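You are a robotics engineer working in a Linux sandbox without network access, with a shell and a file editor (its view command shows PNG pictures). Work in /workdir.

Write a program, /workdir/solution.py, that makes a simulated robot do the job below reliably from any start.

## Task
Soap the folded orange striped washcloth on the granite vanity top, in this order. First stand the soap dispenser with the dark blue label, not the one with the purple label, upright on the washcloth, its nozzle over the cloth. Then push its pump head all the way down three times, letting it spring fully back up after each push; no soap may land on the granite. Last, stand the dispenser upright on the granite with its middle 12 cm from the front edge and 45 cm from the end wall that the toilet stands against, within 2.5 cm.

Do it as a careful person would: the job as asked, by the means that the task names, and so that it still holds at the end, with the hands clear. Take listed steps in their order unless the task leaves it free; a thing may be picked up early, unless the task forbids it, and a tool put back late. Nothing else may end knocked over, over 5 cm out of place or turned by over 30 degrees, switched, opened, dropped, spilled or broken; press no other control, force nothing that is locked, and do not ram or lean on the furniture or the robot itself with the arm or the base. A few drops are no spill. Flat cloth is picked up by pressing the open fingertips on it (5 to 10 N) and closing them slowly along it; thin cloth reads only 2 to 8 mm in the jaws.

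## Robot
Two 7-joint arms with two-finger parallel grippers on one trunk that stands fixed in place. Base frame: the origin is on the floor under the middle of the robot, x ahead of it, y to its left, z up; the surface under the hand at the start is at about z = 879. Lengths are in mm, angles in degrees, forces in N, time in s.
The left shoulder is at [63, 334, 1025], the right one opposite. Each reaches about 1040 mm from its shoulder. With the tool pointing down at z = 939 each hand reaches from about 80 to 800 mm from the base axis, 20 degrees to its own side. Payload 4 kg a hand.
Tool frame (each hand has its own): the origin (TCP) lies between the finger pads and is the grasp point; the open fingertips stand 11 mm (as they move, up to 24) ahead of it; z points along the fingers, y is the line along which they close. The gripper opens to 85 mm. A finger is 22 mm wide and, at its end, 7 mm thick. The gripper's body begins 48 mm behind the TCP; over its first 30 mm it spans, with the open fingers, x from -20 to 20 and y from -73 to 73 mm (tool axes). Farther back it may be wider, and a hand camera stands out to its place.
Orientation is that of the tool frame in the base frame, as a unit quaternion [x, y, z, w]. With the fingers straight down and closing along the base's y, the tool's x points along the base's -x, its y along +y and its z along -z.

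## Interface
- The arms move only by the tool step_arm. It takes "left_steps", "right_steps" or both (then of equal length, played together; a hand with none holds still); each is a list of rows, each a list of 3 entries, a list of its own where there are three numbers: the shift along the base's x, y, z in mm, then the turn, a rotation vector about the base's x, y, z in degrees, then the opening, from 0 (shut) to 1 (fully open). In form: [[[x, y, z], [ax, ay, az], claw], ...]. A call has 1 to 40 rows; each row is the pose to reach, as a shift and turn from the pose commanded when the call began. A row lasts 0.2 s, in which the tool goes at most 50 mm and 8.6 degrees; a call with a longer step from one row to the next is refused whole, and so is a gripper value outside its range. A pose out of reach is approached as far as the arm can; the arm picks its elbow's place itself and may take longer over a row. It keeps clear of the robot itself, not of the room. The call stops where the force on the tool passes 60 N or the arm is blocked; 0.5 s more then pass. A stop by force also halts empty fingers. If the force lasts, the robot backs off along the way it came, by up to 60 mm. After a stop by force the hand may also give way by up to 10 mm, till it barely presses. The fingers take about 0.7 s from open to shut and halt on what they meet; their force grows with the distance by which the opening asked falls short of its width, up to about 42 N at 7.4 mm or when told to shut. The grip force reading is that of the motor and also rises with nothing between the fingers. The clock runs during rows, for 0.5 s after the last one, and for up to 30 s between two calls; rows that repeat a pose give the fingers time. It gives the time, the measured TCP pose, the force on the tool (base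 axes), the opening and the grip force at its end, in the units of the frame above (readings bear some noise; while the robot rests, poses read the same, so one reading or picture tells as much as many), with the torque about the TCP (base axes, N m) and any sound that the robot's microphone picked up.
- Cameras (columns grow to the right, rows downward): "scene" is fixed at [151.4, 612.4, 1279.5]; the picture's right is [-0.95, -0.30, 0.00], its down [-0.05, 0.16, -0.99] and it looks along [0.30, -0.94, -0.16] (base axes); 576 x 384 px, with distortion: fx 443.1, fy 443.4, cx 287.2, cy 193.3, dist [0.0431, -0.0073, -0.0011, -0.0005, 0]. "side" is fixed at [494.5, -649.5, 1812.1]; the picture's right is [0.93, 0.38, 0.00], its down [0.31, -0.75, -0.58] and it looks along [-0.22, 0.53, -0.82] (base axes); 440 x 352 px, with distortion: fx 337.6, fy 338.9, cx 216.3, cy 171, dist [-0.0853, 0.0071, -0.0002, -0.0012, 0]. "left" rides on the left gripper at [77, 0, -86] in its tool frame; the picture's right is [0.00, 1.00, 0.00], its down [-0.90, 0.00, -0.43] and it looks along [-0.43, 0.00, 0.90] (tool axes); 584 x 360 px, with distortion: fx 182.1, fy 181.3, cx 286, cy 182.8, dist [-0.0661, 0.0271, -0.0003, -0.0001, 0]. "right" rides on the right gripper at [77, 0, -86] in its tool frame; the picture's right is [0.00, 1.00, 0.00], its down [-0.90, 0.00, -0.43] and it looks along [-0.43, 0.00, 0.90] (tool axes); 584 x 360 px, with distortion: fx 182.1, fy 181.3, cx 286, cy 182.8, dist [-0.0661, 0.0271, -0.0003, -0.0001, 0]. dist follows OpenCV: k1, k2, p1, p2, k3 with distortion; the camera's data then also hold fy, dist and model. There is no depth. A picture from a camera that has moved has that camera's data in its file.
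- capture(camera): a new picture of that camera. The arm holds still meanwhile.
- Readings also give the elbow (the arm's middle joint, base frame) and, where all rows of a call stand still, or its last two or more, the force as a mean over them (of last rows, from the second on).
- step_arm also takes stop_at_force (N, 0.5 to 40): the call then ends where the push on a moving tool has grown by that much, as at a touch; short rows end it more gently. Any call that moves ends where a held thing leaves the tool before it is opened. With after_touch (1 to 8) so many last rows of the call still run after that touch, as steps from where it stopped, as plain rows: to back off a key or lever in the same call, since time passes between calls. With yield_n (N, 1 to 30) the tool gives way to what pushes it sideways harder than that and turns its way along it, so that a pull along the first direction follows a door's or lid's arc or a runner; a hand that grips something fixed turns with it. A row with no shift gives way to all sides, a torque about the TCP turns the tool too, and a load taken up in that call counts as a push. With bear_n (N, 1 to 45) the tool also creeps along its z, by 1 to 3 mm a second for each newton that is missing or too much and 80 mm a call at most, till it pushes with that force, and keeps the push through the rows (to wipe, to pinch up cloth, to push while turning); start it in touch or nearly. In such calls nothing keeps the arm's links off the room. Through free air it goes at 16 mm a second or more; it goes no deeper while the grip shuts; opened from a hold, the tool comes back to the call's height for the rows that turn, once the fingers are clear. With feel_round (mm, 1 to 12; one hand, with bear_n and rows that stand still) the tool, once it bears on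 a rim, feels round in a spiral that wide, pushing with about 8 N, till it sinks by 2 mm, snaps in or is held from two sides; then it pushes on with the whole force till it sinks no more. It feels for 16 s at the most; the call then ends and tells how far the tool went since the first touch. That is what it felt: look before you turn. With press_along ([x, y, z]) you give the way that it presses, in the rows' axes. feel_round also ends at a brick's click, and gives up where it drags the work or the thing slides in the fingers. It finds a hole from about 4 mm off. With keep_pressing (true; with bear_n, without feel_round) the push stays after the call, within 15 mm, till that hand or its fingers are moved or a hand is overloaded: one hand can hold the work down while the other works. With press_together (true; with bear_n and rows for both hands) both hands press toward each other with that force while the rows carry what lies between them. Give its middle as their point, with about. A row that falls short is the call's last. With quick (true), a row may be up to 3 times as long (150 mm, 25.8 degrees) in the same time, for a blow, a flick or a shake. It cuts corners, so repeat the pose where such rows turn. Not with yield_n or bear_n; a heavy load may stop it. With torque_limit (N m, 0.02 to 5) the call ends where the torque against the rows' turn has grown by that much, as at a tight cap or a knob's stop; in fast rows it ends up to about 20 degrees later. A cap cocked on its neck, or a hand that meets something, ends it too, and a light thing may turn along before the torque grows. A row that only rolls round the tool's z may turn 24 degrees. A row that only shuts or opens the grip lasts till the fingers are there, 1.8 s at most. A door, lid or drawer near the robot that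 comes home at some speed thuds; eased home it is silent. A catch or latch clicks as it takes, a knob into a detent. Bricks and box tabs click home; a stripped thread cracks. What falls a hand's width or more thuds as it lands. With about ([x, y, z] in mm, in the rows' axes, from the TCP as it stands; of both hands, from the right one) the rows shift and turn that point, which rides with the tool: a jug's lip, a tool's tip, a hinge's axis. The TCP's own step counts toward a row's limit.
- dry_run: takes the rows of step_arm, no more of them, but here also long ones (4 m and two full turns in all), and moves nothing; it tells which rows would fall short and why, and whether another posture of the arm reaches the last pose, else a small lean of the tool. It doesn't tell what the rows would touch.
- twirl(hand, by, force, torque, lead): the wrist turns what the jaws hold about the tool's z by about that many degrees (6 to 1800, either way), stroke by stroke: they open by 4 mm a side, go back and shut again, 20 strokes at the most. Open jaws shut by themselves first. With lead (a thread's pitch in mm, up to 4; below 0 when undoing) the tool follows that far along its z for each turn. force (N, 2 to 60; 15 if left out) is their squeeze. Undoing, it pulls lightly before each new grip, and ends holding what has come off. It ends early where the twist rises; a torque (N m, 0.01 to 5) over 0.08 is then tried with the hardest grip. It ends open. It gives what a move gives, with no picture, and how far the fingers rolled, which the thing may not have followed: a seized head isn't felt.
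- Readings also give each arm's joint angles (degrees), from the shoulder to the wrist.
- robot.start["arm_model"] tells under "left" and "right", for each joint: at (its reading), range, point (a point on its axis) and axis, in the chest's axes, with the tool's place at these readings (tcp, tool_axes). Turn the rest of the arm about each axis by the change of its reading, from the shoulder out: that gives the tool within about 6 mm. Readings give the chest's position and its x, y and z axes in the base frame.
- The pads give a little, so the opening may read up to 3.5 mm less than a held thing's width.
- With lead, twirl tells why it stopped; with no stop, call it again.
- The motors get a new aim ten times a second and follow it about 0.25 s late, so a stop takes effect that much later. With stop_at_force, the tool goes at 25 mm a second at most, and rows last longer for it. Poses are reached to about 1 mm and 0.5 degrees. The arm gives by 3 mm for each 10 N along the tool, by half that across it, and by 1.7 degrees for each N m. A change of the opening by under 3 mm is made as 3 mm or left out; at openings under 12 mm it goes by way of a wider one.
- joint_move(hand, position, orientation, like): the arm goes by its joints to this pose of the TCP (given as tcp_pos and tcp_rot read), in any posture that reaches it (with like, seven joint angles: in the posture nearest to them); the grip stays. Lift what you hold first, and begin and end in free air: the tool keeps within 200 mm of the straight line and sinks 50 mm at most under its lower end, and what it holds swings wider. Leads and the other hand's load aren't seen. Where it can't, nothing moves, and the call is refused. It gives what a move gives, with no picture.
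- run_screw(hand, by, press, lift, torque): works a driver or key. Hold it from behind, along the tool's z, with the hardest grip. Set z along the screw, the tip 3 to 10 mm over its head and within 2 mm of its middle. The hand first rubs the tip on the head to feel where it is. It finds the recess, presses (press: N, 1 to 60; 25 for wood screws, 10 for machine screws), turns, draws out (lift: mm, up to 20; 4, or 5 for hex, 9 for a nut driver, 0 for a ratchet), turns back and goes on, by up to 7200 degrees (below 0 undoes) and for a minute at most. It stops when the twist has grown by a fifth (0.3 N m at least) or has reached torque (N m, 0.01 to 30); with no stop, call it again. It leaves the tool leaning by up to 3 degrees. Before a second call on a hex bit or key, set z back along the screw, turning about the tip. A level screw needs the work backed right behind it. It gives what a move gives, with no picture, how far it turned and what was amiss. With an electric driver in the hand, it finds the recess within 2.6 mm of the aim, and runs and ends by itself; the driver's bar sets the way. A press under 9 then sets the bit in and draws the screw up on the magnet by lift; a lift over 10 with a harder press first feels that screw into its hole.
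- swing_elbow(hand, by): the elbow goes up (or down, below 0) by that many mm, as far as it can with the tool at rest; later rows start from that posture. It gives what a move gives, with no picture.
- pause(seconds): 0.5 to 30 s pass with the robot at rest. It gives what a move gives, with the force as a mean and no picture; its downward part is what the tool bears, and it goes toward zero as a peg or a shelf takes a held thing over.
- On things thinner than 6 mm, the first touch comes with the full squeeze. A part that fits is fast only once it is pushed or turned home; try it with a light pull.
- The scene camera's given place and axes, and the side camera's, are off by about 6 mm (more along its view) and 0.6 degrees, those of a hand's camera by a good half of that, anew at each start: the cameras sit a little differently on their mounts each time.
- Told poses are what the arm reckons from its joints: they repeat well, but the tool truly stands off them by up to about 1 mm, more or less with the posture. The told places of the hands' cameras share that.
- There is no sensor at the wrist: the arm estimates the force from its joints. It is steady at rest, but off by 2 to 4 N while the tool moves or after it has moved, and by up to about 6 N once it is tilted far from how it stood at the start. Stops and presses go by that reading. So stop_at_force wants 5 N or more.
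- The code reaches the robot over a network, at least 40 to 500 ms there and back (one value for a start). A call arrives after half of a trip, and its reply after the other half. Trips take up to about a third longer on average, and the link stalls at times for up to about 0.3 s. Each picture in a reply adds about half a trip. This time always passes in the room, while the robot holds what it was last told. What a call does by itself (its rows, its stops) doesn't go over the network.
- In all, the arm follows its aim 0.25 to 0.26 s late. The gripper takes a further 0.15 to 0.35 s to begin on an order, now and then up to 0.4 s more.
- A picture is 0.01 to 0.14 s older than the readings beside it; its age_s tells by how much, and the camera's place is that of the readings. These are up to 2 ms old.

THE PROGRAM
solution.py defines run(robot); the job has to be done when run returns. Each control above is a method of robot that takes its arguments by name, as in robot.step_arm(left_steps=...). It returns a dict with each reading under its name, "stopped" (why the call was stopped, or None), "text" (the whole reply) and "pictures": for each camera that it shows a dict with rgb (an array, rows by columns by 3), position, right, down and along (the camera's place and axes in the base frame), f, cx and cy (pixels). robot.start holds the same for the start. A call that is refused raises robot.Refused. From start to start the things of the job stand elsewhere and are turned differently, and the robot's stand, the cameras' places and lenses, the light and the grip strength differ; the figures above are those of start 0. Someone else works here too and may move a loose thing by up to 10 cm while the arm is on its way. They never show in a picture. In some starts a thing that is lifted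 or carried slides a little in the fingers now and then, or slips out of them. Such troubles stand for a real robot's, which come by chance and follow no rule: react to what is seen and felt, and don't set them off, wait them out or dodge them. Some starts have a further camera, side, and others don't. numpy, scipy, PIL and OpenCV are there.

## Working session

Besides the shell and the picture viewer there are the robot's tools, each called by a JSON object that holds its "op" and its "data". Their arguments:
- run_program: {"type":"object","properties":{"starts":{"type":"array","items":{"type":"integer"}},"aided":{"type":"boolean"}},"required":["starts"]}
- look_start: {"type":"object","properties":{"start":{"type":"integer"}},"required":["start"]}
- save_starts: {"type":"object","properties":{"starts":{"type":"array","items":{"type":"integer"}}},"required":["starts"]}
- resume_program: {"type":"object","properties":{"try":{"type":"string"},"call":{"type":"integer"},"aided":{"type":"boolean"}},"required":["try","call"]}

Start 0 reads:
time_s: 0.0
left_tcp_pos: [373.2, 51.2, 1240.8]
left_tcp_rot: [-0.001, 1.0, 0.001, 0.0]
left_force: [0.0, 0.0, 0.0]
left_wrist_torque: [0.0, 0.0, 0.0]
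left_opening: 85.1
left_grip_force: 0.1
left_joint angles: [36.6, 18.6, -8.9, 48.0, 3.2, 113.7, 136.1]
left_elbow: [169.8, 254.9, 1423.9]
right_tcp_pos: [317.7, -201.1, 1240.8]
right_tcp_rot: [0.0, 1.0, 0.0, 0.0]
right_force: [0.0, 0.0, 0.0]
right_wrist_torque: [0.0, 0.0, 0.0]
right_opening: 85.1
right_grip_force: 0.1
right_joint angles: [49.2, -1.8, 21.8, 72.2, 0.7, 109.5, 152.9]
right_elbow: [57.0, -342.2, 1445.2]
chest position: [0.0, -0.0, 1024.9]
chest axes: [[1.0, -0.0004, 0.0], [0.0004, 1.0, 0.0], [0.0, 0.0, 1.0]]
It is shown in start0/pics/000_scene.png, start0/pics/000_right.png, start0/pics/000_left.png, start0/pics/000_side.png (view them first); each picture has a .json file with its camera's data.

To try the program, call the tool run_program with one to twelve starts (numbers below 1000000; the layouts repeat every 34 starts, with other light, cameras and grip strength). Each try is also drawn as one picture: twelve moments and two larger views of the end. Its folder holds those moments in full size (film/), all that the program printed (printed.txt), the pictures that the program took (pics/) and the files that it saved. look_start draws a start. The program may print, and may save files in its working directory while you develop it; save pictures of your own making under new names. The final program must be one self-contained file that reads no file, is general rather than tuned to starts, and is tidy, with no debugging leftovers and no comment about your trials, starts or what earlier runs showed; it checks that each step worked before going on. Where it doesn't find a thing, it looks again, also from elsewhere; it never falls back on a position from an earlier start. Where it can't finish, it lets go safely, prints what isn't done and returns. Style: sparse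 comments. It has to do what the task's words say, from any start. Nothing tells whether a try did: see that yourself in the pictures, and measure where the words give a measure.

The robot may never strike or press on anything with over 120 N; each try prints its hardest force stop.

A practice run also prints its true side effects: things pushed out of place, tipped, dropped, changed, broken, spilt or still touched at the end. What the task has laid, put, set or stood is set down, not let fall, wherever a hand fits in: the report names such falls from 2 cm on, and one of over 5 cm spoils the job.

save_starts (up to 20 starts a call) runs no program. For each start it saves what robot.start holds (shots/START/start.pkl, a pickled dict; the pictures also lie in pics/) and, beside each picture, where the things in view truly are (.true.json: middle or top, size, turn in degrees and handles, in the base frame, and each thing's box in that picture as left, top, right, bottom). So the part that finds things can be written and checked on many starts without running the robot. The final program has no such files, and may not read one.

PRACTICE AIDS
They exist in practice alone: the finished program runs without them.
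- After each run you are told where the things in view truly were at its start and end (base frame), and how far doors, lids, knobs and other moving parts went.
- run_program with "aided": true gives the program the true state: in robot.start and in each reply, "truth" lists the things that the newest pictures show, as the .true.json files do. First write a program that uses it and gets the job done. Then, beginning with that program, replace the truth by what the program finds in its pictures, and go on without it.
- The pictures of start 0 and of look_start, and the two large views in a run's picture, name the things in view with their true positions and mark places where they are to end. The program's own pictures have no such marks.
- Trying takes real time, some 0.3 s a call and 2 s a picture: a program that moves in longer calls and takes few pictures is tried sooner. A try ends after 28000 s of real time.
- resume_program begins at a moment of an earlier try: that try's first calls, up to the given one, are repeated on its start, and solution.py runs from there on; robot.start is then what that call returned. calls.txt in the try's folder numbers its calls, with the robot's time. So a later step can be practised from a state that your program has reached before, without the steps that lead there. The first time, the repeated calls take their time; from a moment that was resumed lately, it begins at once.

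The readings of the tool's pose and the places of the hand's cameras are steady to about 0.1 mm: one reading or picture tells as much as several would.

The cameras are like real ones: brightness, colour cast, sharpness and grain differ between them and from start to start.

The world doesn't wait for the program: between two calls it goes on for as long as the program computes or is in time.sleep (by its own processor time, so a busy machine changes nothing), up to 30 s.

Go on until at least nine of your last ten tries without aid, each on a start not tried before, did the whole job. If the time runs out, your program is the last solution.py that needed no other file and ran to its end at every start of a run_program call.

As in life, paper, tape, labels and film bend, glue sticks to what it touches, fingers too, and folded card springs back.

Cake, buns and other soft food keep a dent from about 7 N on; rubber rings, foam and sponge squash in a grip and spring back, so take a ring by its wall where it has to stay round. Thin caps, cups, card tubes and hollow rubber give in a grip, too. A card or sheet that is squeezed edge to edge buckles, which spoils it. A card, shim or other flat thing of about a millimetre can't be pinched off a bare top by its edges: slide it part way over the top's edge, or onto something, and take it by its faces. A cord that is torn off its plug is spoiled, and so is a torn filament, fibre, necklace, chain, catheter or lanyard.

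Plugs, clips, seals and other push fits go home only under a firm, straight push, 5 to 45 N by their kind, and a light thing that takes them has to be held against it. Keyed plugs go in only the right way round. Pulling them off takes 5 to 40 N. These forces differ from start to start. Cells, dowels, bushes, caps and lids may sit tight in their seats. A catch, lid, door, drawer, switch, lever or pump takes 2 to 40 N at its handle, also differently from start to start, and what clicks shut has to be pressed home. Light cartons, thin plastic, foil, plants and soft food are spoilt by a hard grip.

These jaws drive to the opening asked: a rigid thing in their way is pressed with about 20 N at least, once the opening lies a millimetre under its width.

```bash
cd /workdir; ls -laR . | head -50; for f in start0/pics/*.json; do echo $f; cat $f; echo; done; nproc; free -g; python3 -c "import cv2, scipy, numpy; print(cv2.__version__, scipy.__version__, numpy.__version__)"; pip list 2>/dev/null
```

```text
.:
total 16
drwxr-xr-x  4 agent agent 4096 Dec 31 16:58 .
drwxr-xr-x 22 root  root  4096 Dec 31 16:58 ..
drwxr-xr-x  2 agent agent 4096 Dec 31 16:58 pics
drwxr-xr-x  3 agent agent 4096 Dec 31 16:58 start0

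./pics:
total 8
drwxr-xr-x 2 agent agent 4096 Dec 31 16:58 .
drwxr-xr-x 4 agent agent 4096 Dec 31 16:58 ..

./start0:
total 12
drwxr-xr-x 3 agent agent 4096 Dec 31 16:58 .
drwxr-xr-x 4 agent agent 4096 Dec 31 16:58 ..
drwxr-xr-x 2 agent agent 4096 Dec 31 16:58 pics

./start0/pics:
total 1280
drwxr-xr-x 2 agent agent   4096 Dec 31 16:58 .
drwxr-xr-x 3 agent agent   4096 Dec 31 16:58 ..
-rw-r--r-- 1 agent agent    272 Jan  1  1970 000_left.json
-rw-r--r-- 1 agent agent 350310 Jan  1  1970 000_left.png
-rw-r--r-- 1 agent agent    274 Jan  1  1970 000_right.json
-rw-r--r-- 1 agent agent 343260 Jan  1  1970 000_right.png
-rw-r--r-- 1 agent agent    274 Jan  1  1970 000_scene.json
-rw-r--r-- 1 agent agent 314825 Jan  1  1970 000_scene.png
-rw-r--r-- 1 agent agent    273 Jan  1  1970 000_side.json
-rw-r--r-- 1 agent agent 271495 Jan  1  1970 000_side.png
start0/pics/000_left.json
{"position": [296.0, 50.6, 1326.6], "right": [-0.0025, 1.0, 0.0025], "down": [0.9024, 0.0011, 0.4309], "along": [0.4309, 0.0034, -0.9024], "f": 182.1, "cx": 286.0, "cy": 182.8, "fy": 181.3, "dist": [-0.0661, 0.0271, -0.0003, -0.0001, 0], "model": "radial", "age_s": 0.026}
start0/pics/000_right.json
{"position": [241.6, -201.2, 1328.5], "right": [-0.0007, 1.0, 0.0001], "down": [0.9023, 0.0006, 0.4311], "along": [0.4311, 0.0003, -0.9023], "f": 182.1, "cx": 286.0, "cy": 182.8, "fy": 181.3, "dist": [-0.0661, 0.0271, -0.0003, -0.0001, 0], "model": "radial", "age_s": 0.021}
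start0/pics/000_scene.json
{"position": [151.4, 612.4, 1279.5], "right": [-0.953, -0.3028, 0.0], "down": [-0.0498, 0.1569, -0.9864], "along": [0.2987, -0.94, -0.1646], "f": 443.1, "cx": 287.2, "cy": 193.3, "fy": 443.4, "dist": [0.0431, -0.0073, -0.0011, -0.0005, 0], "model": "radial", "age_s": 0.036}
start0/pics/000_side.json
{"position": [494.5, -649.5, 1812.1], "right": [0.925, 0.38, 0.0], "down": [0.3101, -0.7549, -0.5779], "along": [-0.2196, 0.5346, -0.8161], "f": 337.6, "cx": 216.3, "cy": 171.0, "fy": 338.9, "dist": [-0.0853, 0.0071, -0.0002, -0.0012, 0], "model": "radial", "age_s": 0.044}
2
               total        used        free      shared  buff/cache   available
Mem:               3           0           3           0           0           3
Swap:              0           0           0
4.12.0 1.16.1 2.3.5
```

View /workdir/start0/pics/000_scene.png

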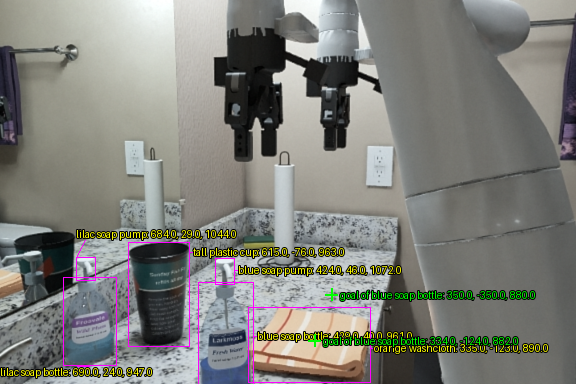

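View /workdir/start0/pics/000_right.png

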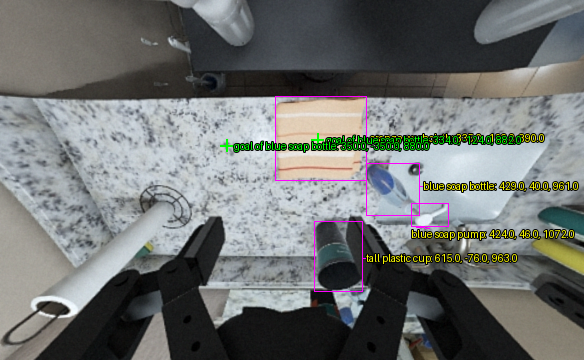

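View /workdir/start0/pics/000_left.png

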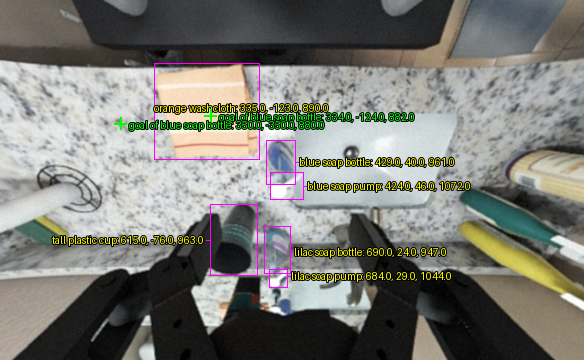

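View /workdir/start0/pics/000_side.png

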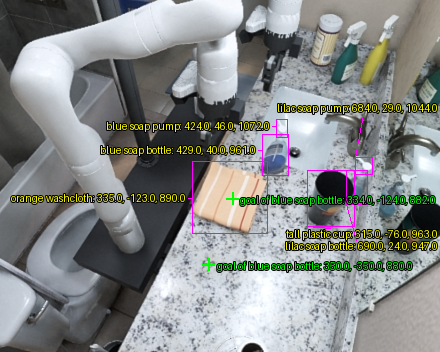

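{"op": "save_starts", "data": {"starts": [0,1,2,3,4,5,6,7,8,9,10,11,12,13,14,15,16,17,18,19]}}

```text
shots/0: start.pkl, pics/000_scene.true.json, pics/000_right.true.json, pics/000_left.true.json, pics/000_side.true.json
shots/1: start.pkl, pics/000_scene.true.json, pics/000_right.true.json, pics/000_left.true.json, pics/000_side.true.json
shots/2: start.pkl, pics/000_scene.true.json, pics/000_right.true.json, pics/000_left.true.json, pics/000_side.true.json
shots/3: start.pkl, pics/000_scene.true.json, pics/000_right.true.json, pics/000_left.true.json, pics/000_side.true.json
shots/4: start.pkl, pics/000_scene.true.json, pics/000_right.true.json, pics/000_left.true.json, pics/000_side.true.json
shots/5: start.pkl, pics/000_scene.true.json, pics/000_right.true.json, pics/000_left.true.json, pics/000_side.true.json
shots/6: start.pkl, pics/000_scene.true.json, pics/000_right.true.json, pics/000_left.true.json, pics/000_side.true.json
shots/7: start.pkl, pics/000_scene.true.json, pics/000_right.true.json, pics/000_left.true.json, pics/000_side.true.json
shots/8: start.pkl, pics/000_scene.true.json, pics/000_right.true.json, pics/000_left.true.json, pics/000_side.true.json
shots/9: start.pkl, pics/000_scene.true.json, pics/000_right.true.json, pics/000_left.true.json, pics/000_side.true.json
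shots/10: start.pkl, pics/000_scene.true.json, pics/000_right.true.json, pics/000_left.true.json, pics/000_side.true.json
shots/11: start.pkl, pics/000_scene.true.json, pics/000_right.true.json, pics/000_left.true.json, pics/000_side.true.json
shots/12: start.pkl, pics/000_scene.true.json, pics/000_right.true.json, pics/000_left.true.json, pics/000_side.true.json
shots/13: start.pkl, pics/000_scene.true.json, pics/000_right.true.json, pics/000_left.true.json, pics/000_side.true.json
shots/14: start.pkl, pics/000_scene.true.json, pics/000_right.true.json, pics/000_left.true.json, pics/000_side.true.json
shots/15: start.pkl, pics/000_scene.true.json, pics/000_right.true.json, pics/000_left.true.json, pics/000_side.true.json
shots/16: start.pkl, pics/000_scene.true.json, pics/000_right.true.json, pics/000_left.true.json, pics/000_side.true.json
shots/17: start.pkl, pics/000_scene.true.json, pics/000_right.true.json, pics/000_left.true.json, pics/000_side.true.json
shots/18: start.pkl, pics/000_scene.true.json, pics/000_right.true.json, pics/000_left.true.json, pics/000_side.true.json
shots/19: start.pkl, pics/000_scene.true.json, pics/000_right.true.json, pics/000_left.true.json, pics/000_side.true.json
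```

```bash
cd /workdir; ls -R shots/0; cat shots/0/pics/*.true.json; python3 -c "
import pickle
d=pickle.load(open('shots/0/start.pkl','rb'))
for k,v in d.items():
    if k=='pictures':
        for c,p in v.items(): print(c,{kk:(vv if kk!='rgb' else vv.shape) for kk,vv in p.items()})
    else: print(k,':',v)
"
```

```text
shots/0:
pics
start.pkl

shots/0/pics:
000_left.json
000_left.png
000_left.true.json
000_right.json
000_right.png
000_right.true.json
000_scene.json
000_scene.png
000_scene.true.json
000_side.json
000_side.png
000_side.true.json
{"time_s": 0.0, "things": [{"name": "blue soap bottle", "centre": [429.0, 40.0, 961.0], "size": [80.0, 51.0, 164.0], "yaw": -145.0, "tilt": 0, "foot_top_z": [879.0, 1043.0], "box": [266, 140, 295, 184]}, {"name": "orange washcloth", "centre": [335.0, -123.0, 890.0], "corners": [[249.0, -217.0, 882.0], [429.0, -218.0, 897.0], [425.0, -21.0, 882.0], [242.0, -34.0, 900.0]], "top_z": 913.0, "own_corners": [[425.0, -21.0, 882.0], [409.0, -18.0, 887.0], [409.0, -15.0, 893.0], [426.0, -37.0, 897.0]], "lies_open": 0.27, "box": [154, 63, 259, 159]}, {"name": "blue soap pump", "centre": [424.0, 46.0, 1072.0], "handles": [[429.0, 40.0, 1080.0]], "moves": "slides", "axis": [0.0, 0.0, -1.0], "now": -0.0, "shut_open": [0.0, 13.0], "box": [270, 172, 303, 199]}, {"name": "vanity top", "top": [390.0, -380.0, 879.0], "size": [260.0, 240.0], "yaw": 180.0}, {"name": "lilac soap pump", "centre": [684.0, 29.0, 1044.0], "handles": [[690.0, 24.0, 1052.0]], "moves": "slides", "axis": [0.0, 0.0, -1.0], "now": -0.0, "shut_open": [0.0, 13.0], "box": [269, 269, 287, 287]}, {"name": "tall plastic cup", "centre": [615.0, -76.0, 963.0], "size": [106.0, 103.0, 168.0], "yaw": -125.0, "tilt": 0, "foot_top_z": [879.0, 1047.0], "box": [210, 204, 257, 275]}, {"name":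 "lilac soap bottle", "centre": [690.0, 24.0, 947.0], "size": [80.0, 51.0, 136.0], "yaw": -130.0, "tilt": 0, "foot_top_z": [879.0, 1015.0], "box": [264, 226, 290, 273]}]}{"time_s": 0.0, "things": [{"name": "blue soap bottle", "centre": [429.0, 40.0, 961.0], "size": [80.0, 51.0, 164.0], "yaw": -145.0, "tilt": 0, "foot_top_z": [879.0, 1043.0], "box": [366, 163, 419, 215]}, {"name": "orange washcloth", "centre": [335.0, -123.0, 890.0], "corners": [[249.0, -217.0, 882.0], [429.0, -218.0, 897.0], [425.0, -21.0, 882.0], [242.0, -34.0, 900.0]], "top_z": 913.0, "own_corners": [[425.0, -21.0, 882.0], [409.0, -18.0, 887.0], [409.0, -15.0, 893.0], [426.0, -37.0, 897.0]], "lies_open": 0.27, "box": [275, 96, 366, 180]}, {"name": "blue soap pump", "centre": [424.0, 46.0, 1072.0], "handles": [[429.0, 40.0, 1080.0]], "moves": "slides", "axis": [0.0, 0.0, -1.0], "now": -0.0, "shut_open": [0.0, 13.0], "box": [411, 203, 448, 226]}, {"name": "vanity top", "top": [390.0, -380.0, 879.0], "size": [260.0, 240.0], "yaw": 180.0}, {"name": "lilac soap pump", "centre": [684.0, 29.0, 1044.0], "handles": [[690.0, 24.0, 1052.0]], "moves": "slides", "axis": [0.0, 0.0, -1.0], "now": -0.0, "shut_open": [0.0, 13.0]}, {"name": "tall plastic cup", "centre": [615.0, -76.0, 963.0], "size": [106.0, 103.0, 168.0], "yaw": -125.0, "tilt": 0, "foot_top_z": [879.0, 1047.0], "box": [314, 221, 362, 291]}, {"name": "lilac soap bottle", "centre": [690.0, 24.0, 947.0], "size": [80.0, 51.0, 136.0], "yaw": -130.0, "tilt": 0, "foot_top_z": [879.0, 1015.0]}]}{"time_s": 0.0, "things": [{"name": "blue soap bottle", "centre": [429.0, 40.0, 961.0], "size": [80.0, 51.0, 164.0], "yaw": -145.0, "tilt": 0, "foot_top_z": [879.0, 1043.0], "box": [198, 282, 253, 387]}, {"name": "orange washcloth", "centre": [335.0, -123.0, 890.0], "corners":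 [[249.0, -217.0, 882.0], [429.0, -218.0, 897.0], [425.0, -21.0, 882.0], [242.0, -34.0, 900.0]], "top_z": 913.0, "own_corners": [[425.0, -21.0, 882.0], [409.0, -18.0, 887.0], [409.0, -15.0, 893.0], [426.0, -37.0, 897.0]], "lies_open": 0.27, "box": [248, 307, 370, 382]}, {"name": "blue soap pump", "centre": [424.0, 46.0, 1072.0], "handles": [[429.0, 40.0, 1080.0]], "moves": "slides", "axis": [0.0, 0.0, -1.0], "now": -0.0, "shut_open": [0.0, 13.0], "box": [215, 258, 234, 284]}, {"name": "vanity top", "top": [390.0, -380.0, 879.0], "size": [260.0, 240.0], "yaw": 180.0}, {"name": "lilac soap pump", "centre": [684.0, 29.0, 1044.0], "handles": [[690.0, 24.0, 1052.0]], "moves": "slides", "axis": [0.0, 0.0, -1.0], "now": -0.0, "shut_open": [0.0, 13.0], "box": [76, 257, 95, 280]}, {"name": "tall plastic cup", "centre": [615.0, -76.0, 963.0], "size": [106.0, 103.0, 168.0], "yaw": -125.0, "tilt": 0, "foot_top_z": [879.0, 1047.0], "box": [128, 242, 189, 346]}, {"name": "lilac soap bottle", "centre": [690.0, 24.0, 947.0], "size": [80.0, 51.0, 136.0], "yaw": -130.0, "tilt": 0, "foot_top_z": [879.0, 1015.0], "box": [63, 277, 116, 365]}]}{"time_s": 0.0, "things": [{"name": "blue soap bottle", "centre": [429.0, 40.0, 961.0], "size": [80.0, 51.0, 164.0], "yaw": -145.0, "tilt": 0, "foot_top_z": [879.0, 1043.0], "box": [262, 134, 288, 175]}, {"name": "orange washcloth", "centre": [335.0, -123.0, 890.0], "corners": [[249.0, -217.0, 882.0], [429.0, -218.0, 897.0], [425.0, -21.0, 882.0], [242.0, -34.0, 900.0]], "top_z": 913.0, "own_corners": [[425.0, -21.0, 882.0], [409.0, -18.0, 887.0], [409.0, -15.0, 893.0], [426.0, -37.0, 897.0]], "lies_open": 0.27, "box": [192, 161, 267, 233]}, {"name": "blue soap pump", "centre": [424.0, 46.0, 1072.0], "handles": [[429.0, 40.0, 1080.0]], "moves": "slides",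 "axis": [0.0, 0.0, -1.0], "now": -0.0, "shut_open": [0.0, 13.0], "box": [276, 119, 287, 137]}, {"name": "vanity top", "top": [390.0, -380.0, 879.0], "size": [260.0, 240.0], "yaw": 180.0}, {"name": "lilac soap pump", "centre": [684.0, 29.0, 1044.0], "handles": [[690.0, 24.0, 1052.0]], "moves": "slides", "axis": [0.0, 0.0, -1.0], "now": -0.0, "shut_open": [0.0, 13.0], "box": [355, 157, 372, 174]}, {"name": "tall plastic cup", "centre": [615.0, -76.0, 963.0], "size": [106.0, 103.0, 168.0], "yaw": -125.0, "tilt": 0, "foot_top_z": [879.0, 1047.0], "box": [307, 170, 354, 226]}, {"name": "lilac soap bottle", "centre": [690.0, 24.0, 947.0], "size": [80.0, 51.0, 136.0], "yaw": -130.0, "tilt": 0, "foot_top_z": [879.0, 1015.0], "box": [346, 170, 367, 204]}]}stopped : None
text : time_s: 0.0
left_tcp_pos: [373.2, 51.2, 1240.8]
left_tcp_rot: [-0.001, 1.0, 0.001, 0.0]
left_force: [0.0, 0.0, 0.0]
left_wrist_torque: [0.0, 0.0, 0.0]
left_opening: 85.1
left_grip_force: 0.1
left_joint angles: [36.6, 18.6, -8.9, 48.0, 3.2, 113.7, 136.1]
left_elbow: [169.8, 254.9, 1423.9]
right_tcp_pos: [317.7, -201.1, 1240.8]
right_tcp_rot: [0.0, 1.0, 0.0, 0.0]
right_force: [0.0, 0.0, 0.0]
right_wrist_torque: [0.0, 0.0, 0.0]
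right_opening: 85.1
right_grip_force: 0.1
right_joint angles: [49.2, -1.8, 21.8, 72.2, 0.7, 109.5, 152.9]
right_elbow: [57.0, -342.2, 1445.2]
chest position: [0.0, -0.0, 1024.9]
chest axes: [[1.0, -0.0004, 0.0], [0.0004, 1.0, 0.0], [0.0, 0.0, 1.0]]
time_s : 0.0
left_tcp_pos : [373.2, 51.2, 1240.8]
left_tcp_rot : [-0.001, 1.0, 0.001, 0.0]
left_force : [0.0, 0.0, 0.0]
left_wrist_torque : [0.0, 0.0, 0.0]
left_opening : 85.1
left_grip_force : 0.1
left_joint angles : [36.6, 18.6, -8.9, 48.0, 3.2, 113.7, 136.1]
left_elbow : [169.8, 254.9, 1423.9]
right_tcp_pos : [317.7, -201.1, 1240.8]
right_tcp_rot : [0.0, 1.0, 0.0, 0.0]
right_force : [0.0, 0.0, 0.0]
right_wrist_torque : [0.0, 0.0, 0.0]
right_opening : 85.1
right_grip_force : 0.1
right_joint angles : [49.2, -1.8, 21.8, 72.2, 0.7, 109.5, 152.9]
right_elbow : [57.0, -342.2, 1445.2]
chest position : [0.0, -0.0, 1024.9]
chest axes : [[1.0, -0.0004, 0.0], [0.0004, 1.0, 0.0], [0.0, 0.0, 1.0]]
scene {'position': array([ 151.4,  612.4, 1279.5]), 'right': array([-0.953 , -0.3028,  0.    ]), 'down': array([-0.0498,  0.1569, -0.9864]), 'along': array([ 0.2987, -0.94  , -0.1646]), 'f': 443.1, 'cx': 287.2, 'cy': 193.3, 'fy': 443.4, 'dist': array([ 0.0431, -0.0073, -0.0011, -0.0005,  0.    ]), 'model': 'radial', 'age_s': 0.036, 'rgb': (384, 576, 3)}
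right {'position': array([ 241.6, -201.2, 1328.5]), 'right': array([-7.e-04,  1.e+00,  1.e-04]), 'down': array([9.023e-01, 6.000e-04, 4.311e-01]), 'along': array([ 4.311e-01,  3.000e-04, -9.023e-01]), 'f': 182.1, 'cx': 286.0, 'cy': 182.8, 'fy': 181.3, 'dist': array([-0.0661,  0.0271, -0.0003, -0.0001,  0.    ]), 'model': 'radial', 'age_s': 0.021, 'rgb': (360, 584, 3)}
left {'position': array([ 296. ,   50.6, 1326.6]), 'right': array([-0.0025,  1.    ,  0.0025]), 'down': array([0.9024, 0.0011, 0.4309]), 'along': array([ 0.4309,  0.0034, -0.9024]), 'f': 182.1, 'cx': 286.0, 'cy': 182.8, 'fy': 181.3, 'dist': array([-0.0661,  0.0271, -0.0003, -0.0001,  0.    ]), 'model': 'radial', 'age_s': 0.026, 'rgb': (360, 584, 3)}
side {'position': array([ 494.5, -649.5, 1812.1]), 'right': array([0.925, 0.38 , 0.   ]), 'down': array([ 0.3101, -0.7549, -0.5779]), 'along': array([-0.2196,  0.5346, -0.8161]), 'f': 337.6, 'cx': 216.3, 'cy': 171.0, 'fy': 338.9, 'dist': array([-0.0853,  0.0071, -0.0002, -0.0012,  0.    ]), 'model': 'radial', 'age_s': 0.044, 'rgb': (352, 440, 3)}
arm_model : {'left': {'at': [36.59, 18.58, -8.93, 47.97, 3.18, 113.73, 136.07], 'range': [[-175.0, 175.0], [-126.0, 126.0], [-175.0, 175.0], [2.0, 145.0], [-175.0, 175.0], [-117.0, 117.0], [-175.0, 175.0]], 'point': [[60.0, 330.0, -128.4], [63.2, 334.3, 0.0], [120.8, 299.5, 199.4], [170.2, 255.0, 399.1], [303.4, 118.3, 483.0], [373.3, 50.9, 525.4], [373.1, 51.2, 358.0]], 'axis': [[0.0, 0.0, -1.0], [0.5961, 0.8029, 0.0], [0.2559, -0.19, 0.9479], [0.7071, 0.7054, -0.0495], [0.661, -0.6344, 0.4007], [0.692, 0.7219, 0.0013], [-0.0004, 0.0022, -1.0]], 'slides': [False, False, False, False, False, False, False], 'tcp': [373.1, 51.5, 215.9], 'tool_axes': [[-1.0, -0.0024, 0.0004], [-0.0024, 1.0, 0.0022], [-0.0004, 0.0022, -1.0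]]}, 'right': {'at': [49.21, -1.82, 21.84, 72.2, 0.72, 109.51, 152.88], 'range': [[-175.0, 175.0], [-126.0, 126.0], [-175.0, 175.0], [2.0, 145.0], [-175.0, 175.0], [-117.0, 117.0], [-175.0, 175.0]], 'point': [[60.0, -330.0, -128.4], [64.1, -333.5, 0.0], [64.5, -342.7, 210.3], [57.2, -342.1, 420.6], [229.2, -246.8, 490.2], [318.0, -201.1, 525.6], [317.8, -201.0, 358.1]], 'axis': [[0.0, 0.0, 1.0], [-0.7571, 0.6533, 0.0], [0.0207, 0.024, -0.9995], [-0.4598, 0.888, 0.0118], [-0.839, -0.43, -0.3336], [-0.4561, 0.8899, 0.0], [0.0004, 0.0002, 1.0]], 'slides': [False, False, False, False, False, False, False], 'tcp': [317.8, -201.1, 216.1], 'tool_axes': [[-1.0, -0.0003, 0.0004], [-0.0003, 1.0, -0.0002], [-0.0004, -0.0002, -1.0]]}}
```

{"op": "save_starts", "data": {"starts": [20,21,22,23,24,25,26,27,28,29,30,31,32,33]}}

```text
shots/20: start.pkl, pics/000_scene.true.json, pics/000_right.true.json, pics/000_left.true.json, pics/000_side.true.json
shots/21: start.pkl, pics/000_scene.true.json, pics/000_right.true.json, pics/000_left.true.json, pics/000_side.true.json
shots/22: start.pkl, pics/000_scene.true.json, pics/000_right.true.json, pics/000_left.true.json, pics/000_side.true.json
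shots/23: start.pkl, pics/000_scene.true.json, pics/000_right.true.json, pics/000_left.true.json, pics/000_side.true.json
shots/24: start.pkl, pics/000_scene.true.json, pics/000_right.true.json, pics/000_left.true.json, pics/000_side.true.json
shots/25: start.pkl, pics/000_scene.true.json, pics/000_right.true.json, pics/000_left.true.json, pics/000_side.true.json
shots/26: start.pkl, pics/000_scene.true.json, pics/000_right.true.json, pics/000_left.true.json, pics/000_side.true.json
shots/27: start.pkl, pics/000_scene.true.json, pics/000_right.true.json, pics/000_left.true.json, pics/000_side.true.json
shots/28: start.pkl, pics/000_scene.true.json, pics/000_right.true.json, pics/000_left.true.json, pics/000_side.true.json
shots/29: start.pkl, pics/000_scene.true.json, pics/000_right.true.json, pics/000_left.true.json, pics/000_side.true.json
shots/30: start.pkl, pics/000_scene.true.json, pics/000_right.true.json, pics/000_left.true.json, pics/000_side.true.json
shots/31: start.pkl, pics/000_scene.true.json, pics/000_right.true.json, pics/000_left.true.json, pics/000_side.true.json
shots/32: start.pkl, pics/000_scene.true.json, pics/000_right.true.json, pics/000_left.true.json, pics/000_side.true.json
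shots/33: start.pkl, pics/000_scene.true.json, pics/000_right.true.json, pics/000_left.true.json, pics/000_side.true.json
```

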